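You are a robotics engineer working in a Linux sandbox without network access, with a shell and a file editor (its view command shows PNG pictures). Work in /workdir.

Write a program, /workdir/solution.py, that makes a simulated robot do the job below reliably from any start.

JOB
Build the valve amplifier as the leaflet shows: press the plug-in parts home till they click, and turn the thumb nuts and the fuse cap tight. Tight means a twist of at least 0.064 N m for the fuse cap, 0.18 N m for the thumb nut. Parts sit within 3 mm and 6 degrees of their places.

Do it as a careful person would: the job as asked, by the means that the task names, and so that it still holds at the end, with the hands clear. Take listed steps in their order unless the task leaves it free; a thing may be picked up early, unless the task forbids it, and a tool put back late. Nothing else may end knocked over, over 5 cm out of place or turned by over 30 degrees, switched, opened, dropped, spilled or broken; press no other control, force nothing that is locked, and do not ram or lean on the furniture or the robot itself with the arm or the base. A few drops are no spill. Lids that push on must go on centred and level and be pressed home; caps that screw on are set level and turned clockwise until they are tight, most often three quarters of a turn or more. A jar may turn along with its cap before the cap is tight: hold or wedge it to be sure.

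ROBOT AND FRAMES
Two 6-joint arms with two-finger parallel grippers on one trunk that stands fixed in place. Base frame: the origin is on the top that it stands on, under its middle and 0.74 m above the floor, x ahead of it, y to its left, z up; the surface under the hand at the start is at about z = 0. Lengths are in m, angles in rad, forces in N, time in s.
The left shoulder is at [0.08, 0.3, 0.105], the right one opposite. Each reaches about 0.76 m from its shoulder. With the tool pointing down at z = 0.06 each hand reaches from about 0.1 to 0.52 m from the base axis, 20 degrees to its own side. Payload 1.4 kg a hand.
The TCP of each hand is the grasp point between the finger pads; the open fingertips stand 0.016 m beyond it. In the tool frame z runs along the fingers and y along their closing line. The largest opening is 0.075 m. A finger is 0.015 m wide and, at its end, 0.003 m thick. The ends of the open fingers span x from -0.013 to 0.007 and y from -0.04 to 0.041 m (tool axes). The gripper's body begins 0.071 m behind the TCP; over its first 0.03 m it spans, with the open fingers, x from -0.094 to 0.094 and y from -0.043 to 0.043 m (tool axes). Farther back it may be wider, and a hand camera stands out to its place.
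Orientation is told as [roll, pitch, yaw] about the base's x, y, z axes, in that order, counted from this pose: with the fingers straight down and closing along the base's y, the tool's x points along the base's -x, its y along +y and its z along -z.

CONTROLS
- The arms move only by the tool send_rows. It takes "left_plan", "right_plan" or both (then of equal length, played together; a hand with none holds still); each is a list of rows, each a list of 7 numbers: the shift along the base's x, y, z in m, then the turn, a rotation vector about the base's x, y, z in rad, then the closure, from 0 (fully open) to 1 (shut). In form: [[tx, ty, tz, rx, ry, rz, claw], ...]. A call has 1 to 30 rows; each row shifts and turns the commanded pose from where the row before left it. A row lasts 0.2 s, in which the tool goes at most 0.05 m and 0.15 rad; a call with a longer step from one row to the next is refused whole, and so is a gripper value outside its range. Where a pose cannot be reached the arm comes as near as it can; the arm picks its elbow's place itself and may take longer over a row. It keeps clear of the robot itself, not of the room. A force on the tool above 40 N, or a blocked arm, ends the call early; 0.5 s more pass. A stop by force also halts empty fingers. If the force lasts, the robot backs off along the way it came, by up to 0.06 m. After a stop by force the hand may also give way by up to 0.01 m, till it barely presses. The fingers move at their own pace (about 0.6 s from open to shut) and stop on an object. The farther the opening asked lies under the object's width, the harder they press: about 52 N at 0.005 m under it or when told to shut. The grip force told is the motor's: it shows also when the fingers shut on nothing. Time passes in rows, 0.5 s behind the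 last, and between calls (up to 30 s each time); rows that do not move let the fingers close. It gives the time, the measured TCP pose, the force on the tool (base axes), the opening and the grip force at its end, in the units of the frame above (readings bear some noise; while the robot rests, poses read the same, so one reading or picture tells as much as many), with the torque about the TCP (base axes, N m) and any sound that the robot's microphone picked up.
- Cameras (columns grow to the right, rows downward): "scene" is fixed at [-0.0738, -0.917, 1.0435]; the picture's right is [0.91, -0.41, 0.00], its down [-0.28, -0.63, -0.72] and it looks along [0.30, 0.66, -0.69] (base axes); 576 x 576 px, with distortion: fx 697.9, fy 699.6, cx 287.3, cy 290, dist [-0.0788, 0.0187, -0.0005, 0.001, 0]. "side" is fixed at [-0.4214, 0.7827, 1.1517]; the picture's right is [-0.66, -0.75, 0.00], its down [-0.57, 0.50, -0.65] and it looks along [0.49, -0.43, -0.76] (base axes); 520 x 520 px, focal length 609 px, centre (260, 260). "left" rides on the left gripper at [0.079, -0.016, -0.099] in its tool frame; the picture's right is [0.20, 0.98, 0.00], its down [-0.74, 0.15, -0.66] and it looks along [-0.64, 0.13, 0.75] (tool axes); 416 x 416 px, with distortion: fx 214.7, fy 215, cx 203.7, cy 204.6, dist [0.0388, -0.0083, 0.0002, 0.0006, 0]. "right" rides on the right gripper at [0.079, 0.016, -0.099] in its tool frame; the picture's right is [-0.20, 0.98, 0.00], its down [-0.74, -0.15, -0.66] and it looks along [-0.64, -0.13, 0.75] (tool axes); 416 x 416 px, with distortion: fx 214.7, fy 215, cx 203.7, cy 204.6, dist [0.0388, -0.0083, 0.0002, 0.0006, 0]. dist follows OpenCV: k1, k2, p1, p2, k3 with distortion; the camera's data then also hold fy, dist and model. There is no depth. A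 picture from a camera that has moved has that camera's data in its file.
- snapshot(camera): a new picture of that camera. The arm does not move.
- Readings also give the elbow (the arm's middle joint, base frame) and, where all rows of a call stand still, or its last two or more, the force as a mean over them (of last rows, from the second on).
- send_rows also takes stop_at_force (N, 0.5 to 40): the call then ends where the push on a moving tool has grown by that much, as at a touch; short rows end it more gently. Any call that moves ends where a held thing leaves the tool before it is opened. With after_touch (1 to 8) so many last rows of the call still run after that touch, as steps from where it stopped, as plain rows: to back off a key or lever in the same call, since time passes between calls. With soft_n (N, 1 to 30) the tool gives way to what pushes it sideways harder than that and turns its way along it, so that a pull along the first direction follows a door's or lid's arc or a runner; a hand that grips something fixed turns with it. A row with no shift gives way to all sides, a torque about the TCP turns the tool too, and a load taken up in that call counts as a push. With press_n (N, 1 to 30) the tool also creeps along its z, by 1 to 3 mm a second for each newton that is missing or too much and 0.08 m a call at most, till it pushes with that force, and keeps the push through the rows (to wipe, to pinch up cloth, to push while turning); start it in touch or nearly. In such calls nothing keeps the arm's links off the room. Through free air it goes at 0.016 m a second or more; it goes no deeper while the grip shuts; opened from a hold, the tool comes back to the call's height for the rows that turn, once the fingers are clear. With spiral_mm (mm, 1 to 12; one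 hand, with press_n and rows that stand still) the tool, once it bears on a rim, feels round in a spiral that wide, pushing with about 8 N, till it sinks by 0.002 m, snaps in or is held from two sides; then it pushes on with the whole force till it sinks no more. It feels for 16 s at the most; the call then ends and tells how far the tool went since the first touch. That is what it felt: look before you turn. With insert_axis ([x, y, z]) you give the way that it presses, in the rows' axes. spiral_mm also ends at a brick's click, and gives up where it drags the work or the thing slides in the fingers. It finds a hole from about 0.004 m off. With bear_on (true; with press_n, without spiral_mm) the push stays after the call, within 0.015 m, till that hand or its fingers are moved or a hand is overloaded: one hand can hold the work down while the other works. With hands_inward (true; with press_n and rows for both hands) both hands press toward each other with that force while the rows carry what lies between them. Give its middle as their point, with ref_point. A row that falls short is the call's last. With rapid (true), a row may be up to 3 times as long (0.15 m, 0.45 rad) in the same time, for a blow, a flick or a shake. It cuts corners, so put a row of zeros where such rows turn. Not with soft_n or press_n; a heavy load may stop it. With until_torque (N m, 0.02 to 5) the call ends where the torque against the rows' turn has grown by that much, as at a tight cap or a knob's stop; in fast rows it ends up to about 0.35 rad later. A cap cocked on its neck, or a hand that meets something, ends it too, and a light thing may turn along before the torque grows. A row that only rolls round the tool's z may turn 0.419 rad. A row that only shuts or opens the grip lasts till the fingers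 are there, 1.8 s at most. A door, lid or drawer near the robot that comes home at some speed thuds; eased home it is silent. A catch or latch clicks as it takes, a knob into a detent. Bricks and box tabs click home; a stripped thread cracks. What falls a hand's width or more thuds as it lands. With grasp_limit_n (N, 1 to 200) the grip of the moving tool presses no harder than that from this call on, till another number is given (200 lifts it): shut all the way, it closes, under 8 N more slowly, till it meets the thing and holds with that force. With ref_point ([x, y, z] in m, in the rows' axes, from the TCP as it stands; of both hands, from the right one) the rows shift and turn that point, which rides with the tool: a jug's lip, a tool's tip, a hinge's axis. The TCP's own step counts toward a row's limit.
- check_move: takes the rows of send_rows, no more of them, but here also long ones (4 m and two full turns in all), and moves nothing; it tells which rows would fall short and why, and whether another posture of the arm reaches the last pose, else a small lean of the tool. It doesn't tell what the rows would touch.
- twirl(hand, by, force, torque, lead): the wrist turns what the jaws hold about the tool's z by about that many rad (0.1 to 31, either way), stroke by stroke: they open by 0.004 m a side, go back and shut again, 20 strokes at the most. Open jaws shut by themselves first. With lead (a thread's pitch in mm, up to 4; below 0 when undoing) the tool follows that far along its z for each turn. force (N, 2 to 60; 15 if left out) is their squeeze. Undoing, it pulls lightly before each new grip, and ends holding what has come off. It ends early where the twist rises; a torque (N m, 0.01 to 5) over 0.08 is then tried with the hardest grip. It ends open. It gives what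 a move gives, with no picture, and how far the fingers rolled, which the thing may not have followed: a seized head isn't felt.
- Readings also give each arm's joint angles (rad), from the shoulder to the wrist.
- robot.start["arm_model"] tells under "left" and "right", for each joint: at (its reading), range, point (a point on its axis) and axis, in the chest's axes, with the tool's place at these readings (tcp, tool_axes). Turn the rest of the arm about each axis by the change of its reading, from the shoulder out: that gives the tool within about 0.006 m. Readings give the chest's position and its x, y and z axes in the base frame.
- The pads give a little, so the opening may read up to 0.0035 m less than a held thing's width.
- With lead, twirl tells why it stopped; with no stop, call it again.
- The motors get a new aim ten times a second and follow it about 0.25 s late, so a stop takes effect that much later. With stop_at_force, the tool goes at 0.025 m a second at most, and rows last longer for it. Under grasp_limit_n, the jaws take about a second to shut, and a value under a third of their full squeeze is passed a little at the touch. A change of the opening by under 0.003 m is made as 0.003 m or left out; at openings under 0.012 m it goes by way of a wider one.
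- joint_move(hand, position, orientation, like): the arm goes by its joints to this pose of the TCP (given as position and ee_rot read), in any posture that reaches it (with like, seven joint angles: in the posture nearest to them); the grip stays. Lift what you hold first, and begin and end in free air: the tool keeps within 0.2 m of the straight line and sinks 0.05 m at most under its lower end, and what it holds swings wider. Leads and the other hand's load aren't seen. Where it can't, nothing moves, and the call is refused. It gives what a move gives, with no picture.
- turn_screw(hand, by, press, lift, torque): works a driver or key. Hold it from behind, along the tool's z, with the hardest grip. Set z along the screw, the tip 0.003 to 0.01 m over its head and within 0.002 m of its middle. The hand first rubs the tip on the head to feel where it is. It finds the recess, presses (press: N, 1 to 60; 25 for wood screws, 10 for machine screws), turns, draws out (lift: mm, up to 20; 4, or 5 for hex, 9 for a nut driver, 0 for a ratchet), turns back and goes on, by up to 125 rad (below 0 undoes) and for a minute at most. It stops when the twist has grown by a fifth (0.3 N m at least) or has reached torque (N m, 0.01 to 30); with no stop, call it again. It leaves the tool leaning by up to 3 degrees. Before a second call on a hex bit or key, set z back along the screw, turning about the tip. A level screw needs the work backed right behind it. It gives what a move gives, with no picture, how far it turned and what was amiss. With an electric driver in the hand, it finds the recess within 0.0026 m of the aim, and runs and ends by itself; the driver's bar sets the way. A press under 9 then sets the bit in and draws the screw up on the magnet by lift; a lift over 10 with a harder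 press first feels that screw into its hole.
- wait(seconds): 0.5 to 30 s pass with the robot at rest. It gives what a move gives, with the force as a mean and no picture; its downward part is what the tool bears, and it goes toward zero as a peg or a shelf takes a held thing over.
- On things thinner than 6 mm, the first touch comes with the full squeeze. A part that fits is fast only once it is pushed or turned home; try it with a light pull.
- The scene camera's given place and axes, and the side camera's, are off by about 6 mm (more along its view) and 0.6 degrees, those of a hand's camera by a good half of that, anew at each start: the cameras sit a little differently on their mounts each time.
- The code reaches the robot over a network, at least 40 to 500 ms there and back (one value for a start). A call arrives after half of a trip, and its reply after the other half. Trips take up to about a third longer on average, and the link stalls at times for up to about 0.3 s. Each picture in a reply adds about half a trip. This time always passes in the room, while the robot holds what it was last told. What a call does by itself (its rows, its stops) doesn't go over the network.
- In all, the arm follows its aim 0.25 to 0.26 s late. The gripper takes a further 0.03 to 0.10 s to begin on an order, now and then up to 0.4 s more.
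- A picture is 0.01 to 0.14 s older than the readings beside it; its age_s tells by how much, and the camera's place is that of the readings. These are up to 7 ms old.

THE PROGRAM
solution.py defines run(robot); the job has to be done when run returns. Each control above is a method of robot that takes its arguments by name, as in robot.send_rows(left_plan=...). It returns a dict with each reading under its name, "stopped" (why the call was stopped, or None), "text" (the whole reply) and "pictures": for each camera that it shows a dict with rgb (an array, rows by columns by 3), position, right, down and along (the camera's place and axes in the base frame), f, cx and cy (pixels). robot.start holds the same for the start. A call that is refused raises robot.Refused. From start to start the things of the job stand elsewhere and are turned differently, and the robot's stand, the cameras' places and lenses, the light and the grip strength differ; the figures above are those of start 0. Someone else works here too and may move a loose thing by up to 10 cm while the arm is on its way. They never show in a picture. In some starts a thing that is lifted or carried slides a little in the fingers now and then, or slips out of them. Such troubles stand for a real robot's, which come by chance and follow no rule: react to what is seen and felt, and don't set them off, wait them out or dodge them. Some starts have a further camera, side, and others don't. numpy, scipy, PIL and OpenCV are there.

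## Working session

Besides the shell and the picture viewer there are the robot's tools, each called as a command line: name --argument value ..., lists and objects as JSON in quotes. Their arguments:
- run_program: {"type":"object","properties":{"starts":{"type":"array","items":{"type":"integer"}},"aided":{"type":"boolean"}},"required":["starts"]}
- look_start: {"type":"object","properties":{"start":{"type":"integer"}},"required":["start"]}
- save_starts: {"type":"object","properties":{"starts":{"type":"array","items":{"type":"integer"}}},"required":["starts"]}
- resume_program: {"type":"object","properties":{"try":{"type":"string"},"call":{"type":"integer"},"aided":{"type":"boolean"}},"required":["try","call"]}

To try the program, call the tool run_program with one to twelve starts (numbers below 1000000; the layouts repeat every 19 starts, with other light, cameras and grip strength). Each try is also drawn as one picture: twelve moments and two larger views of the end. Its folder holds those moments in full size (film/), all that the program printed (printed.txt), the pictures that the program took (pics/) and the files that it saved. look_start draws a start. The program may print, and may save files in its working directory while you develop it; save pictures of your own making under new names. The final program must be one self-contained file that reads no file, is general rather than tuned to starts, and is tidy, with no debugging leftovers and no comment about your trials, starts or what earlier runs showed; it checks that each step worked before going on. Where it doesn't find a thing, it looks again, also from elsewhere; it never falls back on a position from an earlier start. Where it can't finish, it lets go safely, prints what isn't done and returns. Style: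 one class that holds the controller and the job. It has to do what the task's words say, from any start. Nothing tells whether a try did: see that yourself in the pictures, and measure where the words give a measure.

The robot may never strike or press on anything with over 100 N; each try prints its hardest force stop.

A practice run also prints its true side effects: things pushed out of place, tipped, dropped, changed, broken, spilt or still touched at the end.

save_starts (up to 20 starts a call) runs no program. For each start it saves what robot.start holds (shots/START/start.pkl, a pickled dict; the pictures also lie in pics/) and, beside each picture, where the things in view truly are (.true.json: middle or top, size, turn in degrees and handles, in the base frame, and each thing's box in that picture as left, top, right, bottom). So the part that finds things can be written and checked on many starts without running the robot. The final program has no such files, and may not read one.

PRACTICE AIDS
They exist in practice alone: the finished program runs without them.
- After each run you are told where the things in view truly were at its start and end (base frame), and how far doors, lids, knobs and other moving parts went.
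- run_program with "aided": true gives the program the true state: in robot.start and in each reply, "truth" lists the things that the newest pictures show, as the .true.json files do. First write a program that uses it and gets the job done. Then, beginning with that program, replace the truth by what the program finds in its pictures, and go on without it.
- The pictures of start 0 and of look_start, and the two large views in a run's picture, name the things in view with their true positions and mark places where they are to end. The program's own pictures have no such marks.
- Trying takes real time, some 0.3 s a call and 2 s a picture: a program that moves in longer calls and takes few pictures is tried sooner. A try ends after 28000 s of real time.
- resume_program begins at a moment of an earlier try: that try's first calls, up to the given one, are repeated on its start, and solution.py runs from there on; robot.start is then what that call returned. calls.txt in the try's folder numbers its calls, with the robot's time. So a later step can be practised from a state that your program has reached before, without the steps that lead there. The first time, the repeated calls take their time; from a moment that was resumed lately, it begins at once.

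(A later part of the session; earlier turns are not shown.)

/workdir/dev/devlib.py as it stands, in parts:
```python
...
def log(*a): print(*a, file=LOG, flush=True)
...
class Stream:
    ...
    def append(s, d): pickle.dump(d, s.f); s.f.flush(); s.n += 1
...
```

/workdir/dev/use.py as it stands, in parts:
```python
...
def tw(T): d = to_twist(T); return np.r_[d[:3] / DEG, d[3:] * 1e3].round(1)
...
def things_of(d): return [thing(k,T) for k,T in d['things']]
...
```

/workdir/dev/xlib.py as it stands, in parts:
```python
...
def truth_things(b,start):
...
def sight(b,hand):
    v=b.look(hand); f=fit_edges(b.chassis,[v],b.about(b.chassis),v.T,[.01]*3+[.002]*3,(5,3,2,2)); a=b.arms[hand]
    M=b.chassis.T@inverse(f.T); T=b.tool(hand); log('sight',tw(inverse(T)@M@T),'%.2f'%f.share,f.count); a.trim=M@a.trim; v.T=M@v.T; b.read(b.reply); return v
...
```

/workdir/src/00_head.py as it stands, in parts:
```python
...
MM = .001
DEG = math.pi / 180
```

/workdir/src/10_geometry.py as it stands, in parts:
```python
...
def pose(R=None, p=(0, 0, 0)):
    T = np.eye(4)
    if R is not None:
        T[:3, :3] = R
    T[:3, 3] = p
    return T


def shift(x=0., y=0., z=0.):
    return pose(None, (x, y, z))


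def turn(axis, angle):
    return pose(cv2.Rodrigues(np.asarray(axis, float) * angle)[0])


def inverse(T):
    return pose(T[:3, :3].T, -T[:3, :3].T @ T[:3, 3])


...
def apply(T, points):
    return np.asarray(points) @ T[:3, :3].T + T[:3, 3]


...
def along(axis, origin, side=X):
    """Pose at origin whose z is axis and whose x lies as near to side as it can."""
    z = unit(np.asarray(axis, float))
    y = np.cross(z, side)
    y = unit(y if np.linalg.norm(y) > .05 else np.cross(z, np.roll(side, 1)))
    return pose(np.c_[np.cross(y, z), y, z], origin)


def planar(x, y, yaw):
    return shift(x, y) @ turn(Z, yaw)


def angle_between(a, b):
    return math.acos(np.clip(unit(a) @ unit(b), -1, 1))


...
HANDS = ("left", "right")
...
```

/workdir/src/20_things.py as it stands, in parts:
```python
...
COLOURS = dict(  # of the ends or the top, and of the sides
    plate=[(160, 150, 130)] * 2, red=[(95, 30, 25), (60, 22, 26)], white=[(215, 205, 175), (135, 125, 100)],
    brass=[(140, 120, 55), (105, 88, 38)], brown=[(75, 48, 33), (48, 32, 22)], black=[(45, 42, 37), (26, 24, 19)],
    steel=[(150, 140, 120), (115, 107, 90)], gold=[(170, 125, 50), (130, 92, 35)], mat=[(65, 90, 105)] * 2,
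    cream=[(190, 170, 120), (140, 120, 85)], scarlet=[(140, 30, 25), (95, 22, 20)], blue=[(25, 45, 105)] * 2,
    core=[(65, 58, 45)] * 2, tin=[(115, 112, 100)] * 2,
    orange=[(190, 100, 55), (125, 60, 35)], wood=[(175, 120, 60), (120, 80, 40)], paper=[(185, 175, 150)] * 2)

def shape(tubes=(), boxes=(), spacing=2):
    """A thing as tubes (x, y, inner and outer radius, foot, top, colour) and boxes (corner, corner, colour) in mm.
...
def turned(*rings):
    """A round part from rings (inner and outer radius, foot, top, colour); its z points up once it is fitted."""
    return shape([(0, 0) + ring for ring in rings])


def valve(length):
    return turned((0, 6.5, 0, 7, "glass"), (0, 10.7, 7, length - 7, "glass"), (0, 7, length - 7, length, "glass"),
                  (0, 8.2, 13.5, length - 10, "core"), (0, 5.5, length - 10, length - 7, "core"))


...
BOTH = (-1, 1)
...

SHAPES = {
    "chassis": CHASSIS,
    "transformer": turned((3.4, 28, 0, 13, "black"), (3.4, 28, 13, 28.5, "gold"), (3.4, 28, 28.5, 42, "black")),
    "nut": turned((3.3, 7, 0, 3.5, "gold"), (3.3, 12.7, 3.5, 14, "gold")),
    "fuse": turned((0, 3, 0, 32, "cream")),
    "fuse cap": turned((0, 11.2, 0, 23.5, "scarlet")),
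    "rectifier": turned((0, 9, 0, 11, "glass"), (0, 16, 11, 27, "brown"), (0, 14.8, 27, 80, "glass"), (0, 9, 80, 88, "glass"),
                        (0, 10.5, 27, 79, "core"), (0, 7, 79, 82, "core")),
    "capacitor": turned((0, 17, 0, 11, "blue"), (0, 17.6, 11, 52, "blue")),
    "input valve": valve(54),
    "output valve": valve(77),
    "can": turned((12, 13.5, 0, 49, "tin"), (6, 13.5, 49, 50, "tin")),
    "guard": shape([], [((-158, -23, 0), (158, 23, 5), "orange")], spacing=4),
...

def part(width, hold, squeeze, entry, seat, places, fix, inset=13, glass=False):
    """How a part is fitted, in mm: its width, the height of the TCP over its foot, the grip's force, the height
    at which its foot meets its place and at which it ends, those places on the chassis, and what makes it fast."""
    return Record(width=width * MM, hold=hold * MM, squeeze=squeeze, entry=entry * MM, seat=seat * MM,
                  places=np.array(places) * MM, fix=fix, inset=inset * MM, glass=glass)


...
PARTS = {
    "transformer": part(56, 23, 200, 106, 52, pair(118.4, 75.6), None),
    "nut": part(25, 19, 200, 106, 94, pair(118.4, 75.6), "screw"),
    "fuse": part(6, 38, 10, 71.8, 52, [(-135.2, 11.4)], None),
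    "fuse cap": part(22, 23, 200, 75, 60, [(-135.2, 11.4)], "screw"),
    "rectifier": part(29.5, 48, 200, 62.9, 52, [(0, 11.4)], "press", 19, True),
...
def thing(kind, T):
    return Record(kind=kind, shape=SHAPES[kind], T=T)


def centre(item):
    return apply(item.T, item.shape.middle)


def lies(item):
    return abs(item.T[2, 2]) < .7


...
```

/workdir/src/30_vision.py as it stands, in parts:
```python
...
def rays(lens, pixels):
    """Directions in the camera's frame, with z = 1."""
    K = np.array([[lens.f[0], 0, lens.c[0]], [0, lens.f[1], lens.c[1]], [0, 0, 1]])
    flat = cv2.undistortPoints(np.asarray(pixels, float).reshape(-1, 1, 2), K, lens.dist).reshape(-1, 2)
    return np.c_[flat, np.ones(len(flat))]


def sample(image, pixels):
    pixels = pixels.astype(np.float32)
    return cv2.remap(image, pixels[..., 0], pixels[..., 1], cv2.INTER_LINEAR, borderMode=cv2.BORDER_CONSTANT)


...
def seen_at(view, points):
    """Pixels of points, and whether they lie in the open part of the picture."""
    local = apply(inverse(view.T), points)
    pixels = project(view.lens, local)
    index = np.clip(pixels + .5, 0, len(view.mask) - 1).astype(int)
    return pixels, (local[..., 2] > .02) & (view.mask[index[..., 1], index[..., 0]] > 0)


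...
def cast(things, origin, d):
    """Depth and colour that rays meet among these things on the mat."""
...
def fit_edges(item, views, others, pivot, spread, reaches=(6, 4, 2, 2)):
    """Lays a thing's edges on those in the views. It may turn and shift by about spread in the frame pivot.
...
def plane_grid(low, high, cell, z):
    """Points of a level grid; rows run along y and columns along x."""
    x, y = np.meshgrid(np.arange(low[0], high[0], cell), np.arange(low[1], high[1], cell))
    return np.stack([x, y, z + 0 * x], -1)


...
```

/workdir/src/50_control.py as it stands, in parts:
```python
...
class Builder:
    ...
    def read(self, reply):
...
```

View /workdir/v/b.png

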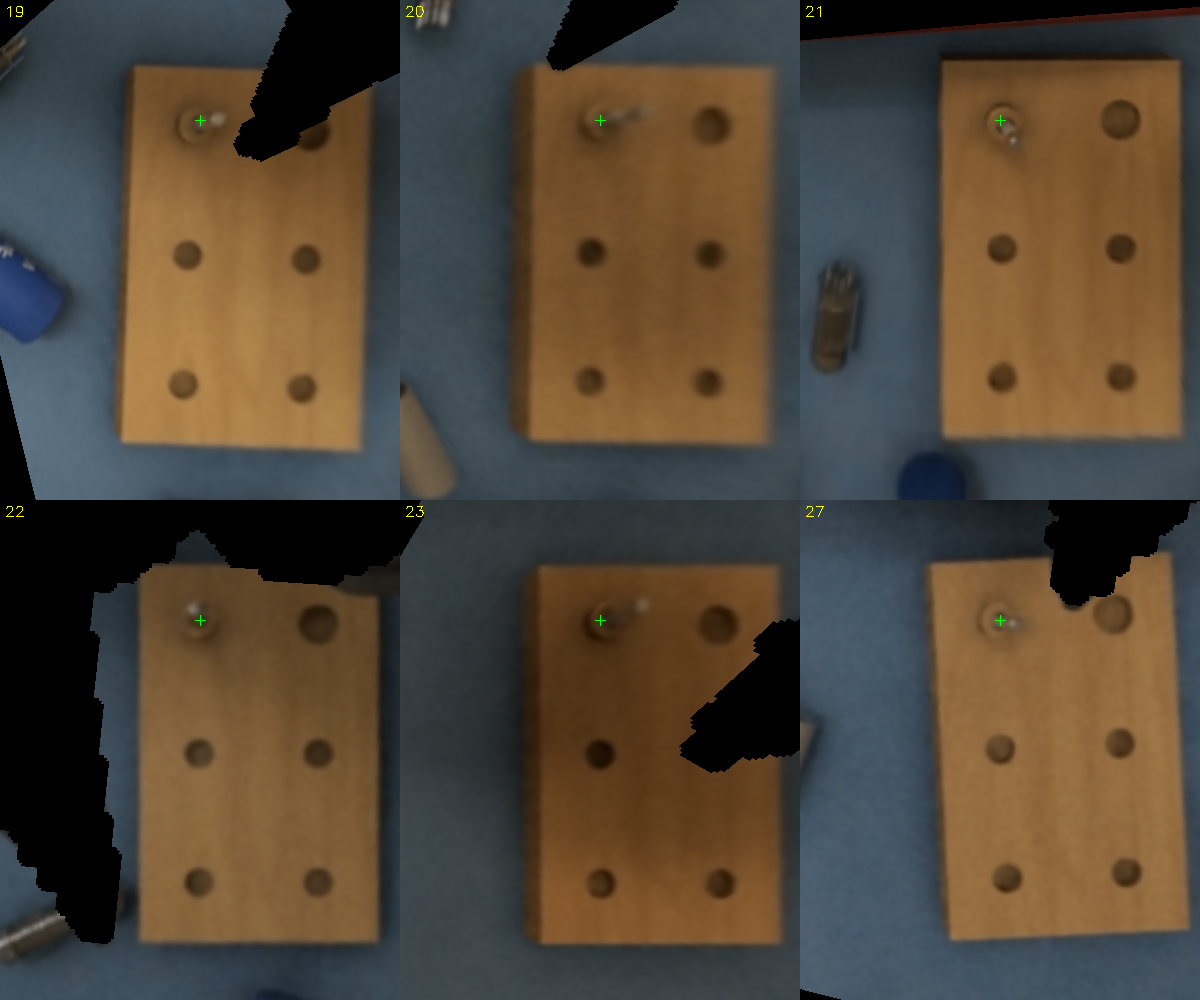

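```bash
cd /workdir; python3 - <<'E'
s=open('src/20_things.py').read()
s=s.replace('''    core=[(65, 58, 45)] * 2, tin=[(115, 112, 100)] * 2,
''','''    core=[(65, 58, 45)] * 2, tin=[(115, 112, 100)] * 2, pins=[(75, 80, 78)] * 2, grey=[(70, 75, 78)] * 2,
''')
s=s.replace('''    return turned((0, 6.5, 0, 7, "glass"), (0, 10.7''','''    return turned((0, 6.5, 0, 13.5, "pins"), (0, 10.7''')
s=s.replace('''"nut": turned((3.3, 7, 0, 3.5, "gold"), (3.3, 12.7, 3.5, 14, "gold")),''','''"nut": turned((3.3, 7, 0, 3.5, "gold"), (3.3, 12.6, 3.5, 14, "gold"), (0, 3.3, 13.5, 13.6, "black")),''')
s=s.replace('''turned((0, 9, 0, 11, "glass"), (0, 16, 11''','''turned((0, 9, 0, 11, "core"), (0, 16, 11''')
s=s.replace('''(0, 17.6, 11, 52, "blue")),''','''(0, 17.6, 11, 51.8, "blue"), (0, 13.5, 51.8, 52, "grey")),''')
s=s.replace('''"can": turned((12, 13.5, 0, 49, "tin"), (6, 13.5, 49, 50, "tin")),''','''"can": turned((12, 13.5, 0, 49, "tin"), (6, 13.5, 49, 50, "tin"), (0, 12, 1, 48.5, "black")),''')
a=s.index('    "room":'); b=s.index('}\n\n\ndef part(')
s=s[:a]+'''    "rack": shape([(x, y, 0, r, 18, 18.1, "brown") for x, y, r in WELLS], [((-95, -60, 0), (95, 60, 18), "wood")], spacing=4),
    "cradle": shape([], [((-65, -20, 0), (65, 20, 14), "wood")] + [((x - 6, y - 4, 0), (x + 6, y + 4, 22), "wood")
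                                                                  for x in (-58, 58) for y in (-28, 28)]),
    "leaflet": shape([], [((0, -210, 0), (130, 210, 297), "paper")], spacing=8),
    "stand": shape([(-20, 0, 0, 52, 0, 900, "black")], [((22, y - 102, 0), (98, y + 102, 4), "black") for y in (-300, 300)]),
    "room": shape([], [((800, -900, 0), (900, 900, 900), "paper")] + [((-400, y - 50, 0), (900, y + 50, 900), "paper")
                                                                      for y in (-840, 840)]),
'''+s[b:]
s=s.replace('''SHAPES = {
''','''WELLS = [(-65, -30, 9.7), (0, -30, 7.4), (0, 30, 7.4), (65, -30, 7.4), (65, 30, 7.4)]
FUSE_IN_RACK = shift(-.065, .03, .008)
TABLE = np.array([(-.09, -.65), (.8, .65)])     # about its middle

SHAPES = {
''')
open('src/20_things.py','w').write(s)
E
cat > src/35_find.py <<'E'


# ---------------------------------------------------------------- telling things by their colours

TINT_SPREAD = np.array([.45, .1, .12], np.float32)


def tints(rgb):
    """Brightness, redness against green, and greenness against blue, all on a log scale."""
    level = np.log(np.asarray(rgb, np.float32) + 12)
    return np.stack([level.mean(-1), level[..., 0] - level[..., 1], level[..., 1] - level[..., 2]], -1)


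MAT = tints(COLOURS["mat"][0])


def mat_tint(image, mask):
    """The mat's tint in this picture, or None where too little of it shows."""
    values = tints(image[::4, ::4][mask[::4, ::4] > 0])
    values = values[(abs(values - MAT) < [.7, .2, .18]).all(1) & (values[:, 1:].sum(1) < -.05)]
    return np.median(values, 0) if len(values) > 200 else None


def tints_at(view, pixels):
    """Tints in a view, as they differ from the mat's."""
    return tints(sample(view.image, pixels)) - view.mat


def warmth(tint):
    return tint[..., 1] + tint[..., 2]


def misfit(tint, colour):
    return np.log1p((((tint - tints(colour) + MAT) / TINT_SPREAD) ** 2).sum(-1) / 3)


def clarity(eyes, depth, spots):
    """How well things on these spots can be made out from these places, at these depths in the picture."""
    to = eyes - spots
    steep = to[..., 2] / np.linalg.norm(to, axis=-1)
    return np.minimum((.24 / np.maximum(depth, .1)) ** 2, 1) * np.minimum((steep / .75) ** 4, 1)


def clarity_in(view, spots):
    return seen_at(view, spots)[1] * clarity(view.T[:3, 3], apply(inverse(view.T), spots)[..., 2], spots)


def without(view, things):
    """The view with these things masked out."""
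    size = len(view.mask)
    steps = np.arange(size // 4) * 4 + 1.5
    d = rays(view.lens, np.stack(np.meshgrid(steps, steps), -1)) @ view.T[:3, :3].T
    bare = (cast(things, view.T[:3, 3], d)[1] == COLOURS["mat"][0]).all(1).reshape(len(steps), -1)
    bare = cv2.resize(cv2.erode(bare.astype(np.uint8), np.ones((3, 3))), (size, size), interpolation=cv2.INTER_NEAREST)
    return Record(**{**vars(view), "mask": view.mask * bare})


def votes(views, grid, test):
    """By how much the views agree (1) or deny (-1) that the tint at each point passes a test; 0 where none sees it."""
    yes, total = 0, .02
    for view in views:
        weight = clarity_in(view, grid)
        yes, total = yes + weight * (2 * test(tints_at(view, seen_at(view, grid)[0])) - 1), total + weight
    return (yes / total).astype(np.float32)


def best_rectangle(values, grid, size, yaws):
    """Where a rectangle covers the highest values with the lowest round it: how well it does, and its pose."""
    cell = grid[0, 1, 0] - grid[0, 0, 0]
    half = int((np.hypot(*size) / 2 + .02) / cell)
    values = cv2.copyMakeBorder(values, *[half] * 4, cv2.BORDER_CONSTANT)
    patch = plane_grid((-half * cell,) * 2, ((half + .5) * cell,) * 2, cell, 0)
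    found = []
    for yaw in yaws:
        beyond = (abs(apply(turn(Z, -yaw), patch)[..., :2]) - np.array(size) / 2).max(-1)
        model = (beyond < 0) / (beyond < 0).sum() - (abs(beyond - .008) < .008) / (abs(beyond - .008) < .008).sum()
        score = cv2.matchTemplate(values, model.astype(np.float32), cv2.TM_CCORR) / 2
        found.append((score.max(), *grid.reshape(-1, 3)[score.argmax(), :2], yaw))
    return max(found)[0], planar(*max(found)[1:])


def match_colours(item, views, others, reach=0., swing=0.):
    """Slides a thing by up to reach, and turns it by up to swing, to where the views show its colours best.

    Gives that pose, the area (mm2) by which it explains them better than the other things do alone,
    how much of that area falls on each mm2, and how much of it is in sight.
    """
    middle, radius = centre(item), np.linalg.norm(item.shape.half)
    steps = np.linspace(-reach, reach, 7) if reach else [0]
    motions = np.array([planar(x, y, yaw) for x in steps for y in steps for yaw in (np.linspace(-swing, swing, 5) if swing else [0])])
    motions = pose(None, middle) @ motions @ pose(None, -middle)
    gains, area, seen, total = np.zeros(len(motions)), 1e-9, 0., 1e-9
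    for view in views:
        eye = view.T[:3, 3]
        step = np.sqrt(np.prod(np.sort(item.shape.half)[1:]) / 90)
        plane = plane_grid((-1.1 * radius,) * 2, (1.1 * radius,) * 2, step, 0).reshape(-1, 3)
        d = apply(along(middle - eye, middle), plane) - eye
        depth, colour = cast([item], eye, d)
        d, depth, colour = (values[(colour != COLOURS["mat"][0]).any(1)] for values in (d, depth, colour))
        behind, background = cast(others, eye, d)
        pixels, shown = seen_at(view, (eye + d * depth[:, None]) @ motions[:, :3, :3].transpose(0, 2, 1) + motions[:, None, :3, 3])
        shown &= depth < behind + .01
        if shown.any():
            tint = tints_at(view, pixels)
            weight = clarity(eye, apply(inverse(view.T), middle)[2], middle) + .02
            gains += weight * (step / MM) ** 2 * (shown * (misfit(tint, background) - misfit(tint, colour))).sum(1)
            area += weight * (step / MM) ** 2 * shown.sum(1)
            seen, total = max(seen, shown.mean(1).max()), total + weight
    best = gains.argmax()
    return Record(T=motions[best] @ item.T, gain=gains[best] / total, density=(gains / area)[best], seen=seen)


def blobs(views, grid):
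    """Patches of the grid that do not look like the mat: their middles, directions and areas."""
    odd = (votes(views, grid, lambda tint: abs(warmth(tint)) > .25) > .4).astype(np.uint8)
    count, labels = cv2.connectedComponents(cv2.morphologyEx(odd, cv2.MORPH_OPEN, np.ones((3, 3))))
    found = []
    for label in range(1, count):
        points = grid[labels == label]
        axis = np.linalg.eigh(np.cov(points.T))[1][:, -1]
        found.append(Record(at=points.mean(0), axis=axis, area=len(points) * (grid[0, 1, 0] - grid[0, 0, 0]) ** 2))
    return sorted(found, key=lambda blob: -blob.area)


def resting_poses(kind, at, axis):
    """A round part on the mat: standing, on its head, and lying either way along an axis."""
    radius, _, middle = SHAPES[kind].half
    return ([shift(at[0], at[1]), shift(at[0], at[1], 2 * middle) @ turn(X, np.pi)]
            + [along(way * axis, (at[0], at[1], radius), Z) @ shift(z=-middle) for way in BOTH])


def identify(blob, views, others):
    """The part, in its pose, that best explains what the views show at a blob; with the match itself."""
    views = sorted(views, key=lambda view: -clarity_in(view, blob.at + .02 * np.array([X, Y, -X, -Y])).sum())[:3]
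    others = [item for item in others if np.linalg.norm(centre(item) - blob.at) < np.linalg.norm(item.shape.half) + .15]
    found = []
    for kind in PARTS.keys() - {"guard"}:
        radius, _, middle = SHAPES[kind].half
        for T in resting_poses(kind, blob.at, blob.axis):
            item = thing(kind, T)
            if .3 < blob.area / (4 * radius * (middle if lies(item) else .8 * radius)) < 4:
                match = match_colours(item, views, others, .009, .3 * lies(item))
                usual = lies(item) if middle > .022 else T[2, 2] > .5
                found.append((match.gain * (1 if usual else .85), kind, match))
    ranks = []
    for rate, kind, match in sorted(found, key=lambda entry: -entry[0])[:4]:
        item = thing(kind, match.T)
        better = match_colours(item, views, others, .003, .1 * lies(item))
        ranks.append((better.gain * rate / match.gain, thing(kind, better.T), better))
    return sorted(ranks, key=lambda entry: -entry[0])
E
cat >> dev/use.py <<'E'
_v0=view_of
def view_of(d):
    v=_v0(d); m=mat_tint(v.image,v.mask); v.mat=MAT if m is None else m; v.ok=m is not None; v.rgb=d['rgb']; return v
exec(open('/workdir/dev/xlib.py').read().split('def truth_of')[0]); 
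def truth_parts(ch,start):
    b=Record(chassis=ch); P=truth_things(b,start%19)
    for t in P:
        if abs(t.T[2,2])<.5:
            c=centre(t); ax=t.T[:3,2]
            if 'valve' in t.kind: ax=-t.T[:3,1]
            if t.kind=='capacitor': ax=-ax
            t.T=along(ax,c,Z)@shift(*-t.shape.middle)
    return P
E
cat > dev/f1.py <<'E'
exec(open('/workdir/dev/use.py').read())
YT=[.135,.13,.125,.13,.23,-.27,-.175,-.265,.23,.23,.23,-.175,.13,-.17,-.275,-.172,-.072,.04,.02]
def stock(run,s):
    D=[d for d in views(run,s) if d['camera'] in HANDS and d['tag']=='survey']; V=[view_of(d) for d in D]; ch=[t for t in things_of(D[-1]) if t.kind=='chassis'][0]
    y0=YT[s%19]; t0=time.time(); known=[ch,thing('stand',np.eye(4))]; W=[without(v,known) for v in V]
    lo,hi=TABLE[0]+[0,y0],TABLE[1]+[0,y0]
    g=plane_grid(lo+[.5,0],hi-.01,.005,0); sc,T=best_rectangle(votes(W,g,lambda t:abs(warmth(t))>.25),g,(.2,.42),np.arange(-20,21,2)*DEG); leaf=thing('leaflet',T@shift(-.1)@turn(Y,30*DEG)); print(s,'leaflet %.2f'%sc,tw(T@shift(-.1)),y0)
    known.append(leaf); W=[without(v,[leaf]) for v in W]
    g=plane_grid(lo+.015,hi-.015,.004,.018); warm=votes(W,g,lambda t:warmth(t)>.9)
    sc,T=best_rectangle(warm,g,(.19,.12),np.arange(0,180,3)*DEG); fs=[fit_edges(thing('rack',T@turn(Z,a)),V,known,T,[0,0,.05,.005,.005,0]) for a in (0,np.pi)]; f=max(fs,key=lambda f:f.share); rack=thing('rack',f.T); print('rack %.2f'%sc,tw(f.T),[round(f.share,2) for f in fs])
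    sc,T=best_rectangle(warm,g,(.316,.046),np.arange(0,180,2)*DEG); T=T@shift(z=.014); f=fit_edges(thing('guard',T),V,known,T,[0,0,.05,.005,.005,.002]); guard=thing('guard',f.T); print('guard %.2f'%sc,tw(f.T),'%.2f'%f.share)
    new=[rack,guard,thing('cradle',guard.T@shift(z=-.014)),thing('fuse',rack.T@FUSE_IN_RACK)]; known+=new; W=[without(v,new) for v in W]
    g=plane_grid(lo+.015,hi-.015,.002,.01); t1=time.time(); B=blobs(W,g); t2=time.time(); TP=truth_parts(ch,s); out=[]
    for bl in B:
        R=identify(bl,V,known); t=min(TP,key=lambda t:np.linalg.norm(centre(t)-bl.at)); t=t if np.linalg.norm(centre(t)-bl.at)<.03 else None
        if R:
            _,it,m=R[0]; e='' if not t else '%s d %s ang %.0f'%(t.kind if t.kind!=it.kind else 'OK',((centre(it)-centre(t))*1e3).round(),angle_between(it.T[:3,2],t.T[:3,2])/DEG)
            print('  ',(bl.at[:2]*1e3).round(),'%4.0f'%(bl.area*1e6),'%-12s'%it.kind,'%.2f'%m.density,[(r[1].kind[:3]+'%+.0f'%r[1].T[2,2],int(r[0])) for r in R],e); out.append(it)
        else: print('  ',(bl.at[:2]*1e3).round(),'%4.0f'%(bl.area*1e6),'none',t and t.kind)
    print('times %.1f %.1f %.1f'%(t1-t0,t2-t1,time.time()-t2)); return V,known,out,TP
if __name__=='__main__':
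    for s in sys.argv[2:]: stock(sys.argv[1],int(s))
E
python3 dev/f1.py 021 19 23 | sed "s/'//g"
```

```text
19 leaflet 0.56 [  0.    0.    6.  555.5  99.5   0. ] 0.135
rack 0.86 [  0.    0.   92.2 361.7 456.   -0. ] [np.float64(0.43), np.float64(0.39)]
guard 0.76 [  -0.    -0.    -0.5  371.1 -315.6   14.7] 0.62
   [ -71. -270.] 3668 transformer  1.07 [(tra+0, 3096), (tra-0, 3085), (rec+0, 2676), (rec-0, 2260)] 
   [-73. 331.] 3040 rectifier    1.47 [(rec+0, 1317), (rec-0, 1267), (rec-1, 737), (out-0, 719)] 
   [ 485. -404.] 3020 transformer  1.24 [(tra+1, 3512), (tra-1, 2985), (tra-0, 1281), (tra+0, 1257)] OK d [ 4. -2.  0.] ang 0
   [ 337. -154.] 2860 transformer  1.09 [(tra+1, 3586), (tra-1, 3051), (can+0, 1008), (can-0, 996)] OK d [ 2. -1.  0.] ang 0
   [42. -9.] 2788 transformer  0.35 [(tra+1, 746), (can+0, 661), (tra-1, 658), (out+0, 569)] 
   [361. 603.] 1996 rectifier    0.94 [(rec-0, 1636), (out-0, 1582), (out+0, 1559), (can+0, 1442)] OK d [0. 4. 1.] ang 4
   [484. 619.] 1444 capacitor    0.12 [(cap+0, 221), (cap-0, -29), (cap-1, -302), (cap+1, -461)] OK d [-0.  6. -0.] ang 2
   [407. 290.] 1432 can          1.21 [(can+0, 1696), (can-0, 1674), (can+1, 855), (inp-0, 833)] 
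   [127. 569.] 1244 can          0.92 [(can+0, 1326), (can-0, 1317), (inp-0, 600), (inp+0, 586)] OK d [-5.  3.  1.] ang 179
   [574. 536.] 1156 output valve 0.25 [(out+0, 265), (inp-0, 258), (inp+0, 228), (out-0, 219)] OK d [ 3.  5. -0.] ang 2
   [240. 473.] 1108 capacitor    0.35 [(cap-0, 485), (cap+0, 454), (cap-1, 286), (inp-1, -142)] 
   [220. 365.]  952 output valve 0.87 [(out+0, 767), (out-0, 734), (inp-0, 642), (inp+0, 634)] OK d [-1.  2. -0.] ang 0
   [383. -65.]  816 knob         1.11 [(kno+1, 830), (kno-1, 573), (kno-0, 487), (kno+0, 461)] OK d [ 2. -0. -0.] ang 0
   [ 255. -112.]  768 knob         1.10 [(kno+1, 565), (kno-1, 434), (kno-0, 414), (kno+0, 332)] 
   [469. 335.]  712 input valve  0.66 [(inp+0, 468), (inp-0, 373), (inp-1, 138), (inp+1, 85)] OK d [ 1.  4. -0.] ang 1
   [445. -79.]  692 nut          1.79 [(nut+1, 1002), (nut-1, 861), (nut-0, 703), (nut+0, 702)] OK d [2. 1. 0.] ang 0
   [ 264. -185.]  688 nut          1.90 [(nut+1, 1073), (kno+1, 969), (nut-1, 902), (nut+0, 828)] 
   [276. 290.]  684 input valve  1.05 [(inp+0, 755), (inp-0, 608), (out+0, 158), (fus+0, 141)] OK d [ 1.  2. -0.] ang 3
   [ 135. -160.]  640 nut          1.90 [(nut+1, 452), (kno+1, 372), (nut-1, 365), (nut+0, 321)] 
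   [ 406. -209.]  636 nut          2.01 [(nut+1, 776), (kno+1, 677), (nut-1, 661), (nut+0, 562)] OK d [ 2. -0.  0.] ang 0
   [ 175. -104.]  564 fuse cap     0.68 [(fus+1, 383), (fus-1, 325), (fus+0, 297), (fus-0, 297)] OK d [ 0. -0. -0.] ang 0
   [ 111. -363.]  452 input valve  0.25 [(inp+0, 131), (can-0, 110), (can+0, 94), (inp-0, 93)] 
   [ 109. -286.]  344 can          0.43 [(can+1, 85), (can-1, 85), (out+1, 53), (inp+1, 51)] 
   [709. 328.]  212 can          0.86 [(can-1, 415), (can+1, 408), (kno-0, 277), (kno-1, 241)] 
   [111. 346.]  192 can          0.34 [(can+1, 176), (can-1, 156), (inp-1, 132), (inp+1, 83)] 
   [-70. -36.]  160 nut          2.65 [(nut-0, 1060), (out+1, 1016), (kno+0, 980), (out-1, 700)] 
   [-74. 645.]  160 knob         1.78 [(kno+0, 855), (kno-0, 821), (out-1, 698), (out+1, 697)] 
   [ 164. -329.]   88 fuse         -0.66 [(fus+0, -22), (fus-0, -22), (fus-1, -24), (fus+1, -28)] 
   [ 109. -216.]   84 fuse         -0.05 [(fus+0, -5), (fus+0, -5), (fus-1, -24), (fus+1, -28)] 
   [111. 368.]   60 fuse         0.25 [(fus+0, 21), (fus+0, 21), (fus-1, -55), (fus+1, -65)] 
   [ 109. -329.]   48 fuse         -0.58 [(fus-1, -7), (fus+1, -9)] 
   [ 109. -319.]   48 fuse         -0.67 [(fus-1, -10), (fus+1, -12)] 
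   [761. -90.]   36 fuse         0.85 [(fus+1, 81), (fus-1, 69)] 
times 2.8 2.7 29.0
23 leaflet 0.45 [  0.   0.   0. 570. 215.   0.] 0.23
rack 0.88 [  0.    0.   89.7 388.4 557.2  -0. ] [np.float64(0.5), np.float64(0.41)]
guard 0.74 [   0.     0.   178.5  303.2 -208.8   14.2] 0.58
   [ 534. -103.] 2924 transformer  1.11 [(tra+1, 3769), (tra-1, 3204), (tra+0, 1681), (tra-0, 1674)] OK d [1. 0. 0.] ang 0
   [ 320. -104.] 2832 transformer  1.08 [(tra+1, 2990), (tra-1, 2552), (tra-0, 1463), (tra+0, 1448)] OK d [ 1. -2.  0.] ang 0
   [502. 343.] 1776 output valve 1.42 [(out+0, 1403), (rec+0, 1372), (out-0, 1340), (can+0, 1183)] rectifier d [ 3.  2. -4.] ang 2
   [518. 411.] 1336 capacitor    -0.12 [(cap+0, -205), (inp-1, -304), (inp+1, -363), (cap-1, -374)] 
   [41. -6.] 1312 can          0.44 [(can-0, 503), (can+0, 438), (can-1, 403), (out-0, 400)] 
   [160. 645.] 1256 can          0.96 [(can-0, 1154), (can+0, 1153), (inp-0, 572), (inp+0, 568)] OK d [1. 2. 1.] ang 0
   [225. 466.] 1212 can          0.88 [(can-0, 1081), (can+0, 1075), (inp+0, 502), (inp-0, 452)] OK d [1. 0. 1.] ang 0
   [565. 582.] 1212 capacitor    -0.09 [(cap-0, -181), (inp-1, -609), (cap+0, -611), (inp+1, -642)] OK d [ 3.  3. -0.] ang 1
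   [133. 453.]  900 output valve 1.07 [(out-0, 1136), (out+0, 1002), (inp+0, 796), (inp-0, 795)] OK d [ 1.  1. -0.] ang 0
   [ 401. -102.]  888 knob         1.11 [(kno+1, 836), (kno-1, 594), (kno-0, 526), (kno+0, 433)] OK d [ 0. -2. -0.] ang 0
   [ -73. -132.]  872 rectifier    1.47 [(rec+0, 1402), (tra+0, 1109), (rec-1, 827), (rec-0, 812)] 
   [ 108. -141.]  844 nut          1.76 [(nut+1, 944), (kno+1, 805), (nut-1, 777), (nut-0, 696)] OK d [-1. -0.  0.] ang 0
   [143. 382.]  792 output valve 0.87 [(out-0, 862), (out+0, 796), (inp-0, 693), (inp+0, 667)] OK d [ 2. -0. -0.] ang 1
   [464. -16.]  724 nut          1.73 [(nut+1, 919), (nut-0, 874), (nut+0, 860), (kno+1, 817)] OK d [ 0. -0.  0.] ang 0
   [163. 119.]  704 knob         1.26 [(kno+1, 899), (kno-1, 608), (kno+0, 574), (kno-0, 467)] 
   [ 56. 116.]  684 nut          1.71 [(nut+1, 951), (kno+1, 908), (nut-1, 808), (nut+0, 688)] 
   [499.  84.]  680 nut          2.20 [(nut+1, 1235), (nut-1, 1047), (kno+1, 981), (nut-0, 910)] 
   [ 193. -276.]  668 knob         0.64 [(kno-0, 347), (kno+0, 305), (inp+1, 299), (inp-1, 273)] fuse cap d [-1. -1.  2.] ang 90
   [214. 551.]  652 input valve  0.92 [(inp+0, 622), (inp-0, 514), (inp-1, 229), (out+0, 211)] OK d [ 1.  1. -0.] ang 1
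   [169. 271.]  640 input valve  0.98 [(inp-0, 541), (inp+0, 475), (out-0, 302), (out+0, 295)] OK d [ 1.  1. -0.] ang 2
   [ -73. -222.]  216 knob         1.80 [(kno-0, 1009), (out-1, 984), (kno+0, 962), (can-1, 892)] 
   [754.   3.]  216 can          0.59 [(can-1, 383), (can+1, 355), (out+1, 197), (out-1, 146)] 
   [ -73. -395.]  132 output valve 1.18 [(out-1, 885), (out+1, 884), (nut+0, 743), (inp+1, 645)] 
   [-74. 267.]  120 output valve 1.55 [(out+1, 1379), (out-1, 1349), (inp-1, 963), (inp+1, 36)] 
times 2.8 2.5 25.9
```

```bash
cd /workdir; cat > dev/f2.py <<'E'
exec(open('/workdir/dev/use.py').read())
import collections
S=collections.defaultdict(list)
for s in (19,20,21,22,23,27,28,24,25,26):
    D=[d for d in views('021',s) if d['camera'] in HANDS]; ch=[t for t in things_of(D[-1]) if t.kind=='chassis'][0]; D=[d for d in D if d['tag']=='survey']; V=[view_of(d) for d in D]; TP=truth_parts(ch,s)
    for t in TP:
        if t.kind in('guard','fuse'): continue
        for v in V:
            c=centre(t)
            if clarity_in(v,c+.03*np.array([X,Y,-X,-Y])).min()<.45: continue
            f=fit_edges(t,[v],[ch],pose(None,c),[0,0,.03*lies(t),.004,.004,0],(6,3,2)); it=thing(t.kind,f.T)
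            if f.share<.4: continue
            p=seen_at(v,c[None])[0][0]; g=np.stack(np.meshgrid(np.arange(-50,51),np.arange(-50,51)),-1)+p.round(); d=rays(v.lens,g)@v.T[:3,:3].T
            dep,col=cast([it],v.T[:3,3],d); dep2,_=cast([ch],v.T[:3,3],d); tint=tints_at(v,g).reshape(-1,3); ok=(sample(v.mask,g).ravel()>0)&(dep<=dep2+1e-6)
            key=(col@[1e6,1e3,1]).reshape(101,101)
            inner=(cv2.erode(key,np.ones((2,2)))==cv2.dilate(key,np.ones((2,2)))).ravel()
            for k in np.unique(key):
                m=ok&inner&(key.ravel()==k)
                if k==65090105:
                    near=cv2.dilate((key!=k).astype(np.uint8),np.ones((13,13))).ravel()>0; far=cv2.dilate((key!=k).astype(np.uint8),np.ones((4,4))).ravel()==0; m&=near&far
                S[(t.kind if k!=65090105 else '',int(k))].append(tint[m][::2])
for k in sorted(S):
    a=np.vstack(S[k])
    if len(a)>10:
        q=np.percentile(a,[16,50,84],axis=0); m=q[1]+MAT; lv=m[0]+np.array([2*m[1]+m[2],-m[1]+m[2],-m[1]-2*m[2]])/3
        print('%-13s %09d n %6d'%(*k,len(a)),'rgb',(np.exp(lv)-12).round().astype(int),'med %.2f %.2f %.2f'%tuple(q[1]),'sd %.2f %.2f %.2f'%tuple((q[2]-q[0])/2))
E
python3 dev/f2.py
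```

```text
              065090105 n  52860 rgb [56 77 90] med -0.13 0.01 0.00 sd 0.19 0.02 0.02
can           045042037 n    337 rgb [46 48 43] med -0.53 0.25 0.23 sd 0.49 0.04 0.06
can           115112100 n   7160 rgb [102 104  92] med 0.13 0.26 0.25 sd 0.22 0.04 0.06
capacitor     025045105 n   7637 rgb [34 56 96] med -0.33 -0.11 -0.33 sd 0.16 0.06 0.06
capacitor     070075078 n    270 rgb [46 60 67] med -0.34 0.06 0.04 sd 0.11 0.02 0.04
fuse cap      095022020 n    634 rgb [42 21 23] med -0.90 0.78 0.06 sd 0.20 0.19 0.05
fuse cap      140030025 n    992 rgb [109  41  33] med -0.38 1.10 0.30 sd 0.17 0.24 0.08
input valve   065058045 n   3070 rgb [54 54 46] med -0.44 0.28 0.27 sd 0.23 0.05 0.08
input valve   075080078 n   1054 rgb [60 64 59] med -0.28 0.23 0.21 sd 0.21 0.06 0.08
knob          140120085 n    374 rgb [76 81 70] med -0.11 0.24 0.26 sd 0.25 0.03 0.05
knob          170125050 n    525 rgb [112  86  34] med -0.16 0.52 0.88 sd 0.19 0.05 0.11
knob          190170120 n    489 rgb [152 153 125] med 0.46 0.27 0.32 sd 0.14 0.03 0.05
nut           045042037 n     99 rgb [38 25  4] med -1.15 0.59 0.95 sd 0.37 0.08 0.17
nut           130092035 n    334 rgb [46 44 22] med -0.70 0.31 0.63 sd 0.20 0.09 0.23
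nut           170125050 n   2065 rgb [121 100  40] med -0.06 0.46 0.90 sd 0.26 0.04 0.10
output valve  065058045 n   4592 rgb [53 54 46] med -0.44 0.28 0.27 sd 0.24 0.06 0.08
output valve  075080078 n    903 rgb [64 69 66] med -0.22 0.21 0.18 sd 0.21 0.05 0.07
rectifier     048032022 n   1788 rgb [35 32 27] med -0.80 0.34 0.26 sd 0.24 0.08 0.09
rectifier     065058045 n   4890 rgb [53 54 46] med -0.44 0.27 0.26 sd 0.23 0.06 0.09
rectifier     075048033 n    100 rgb [37 42 43] med -0.61 0.17 0.12 sd 0.20 0.13 0.13
transformer   026024019 n   2129 rgb [19 20 18] med -1.15 0.24 0.22 sd 0.30 0.08 0.14
transformer   045042037 n  13159 rgb [33 34 30] med -0.78 0.26 0.24 sd 0.11 0.02 0.03
transformer   130092035 n   1247 rgb [69 63 37] med -0.38 0.36 0.56 sd 0.17 0.02 0.08
```

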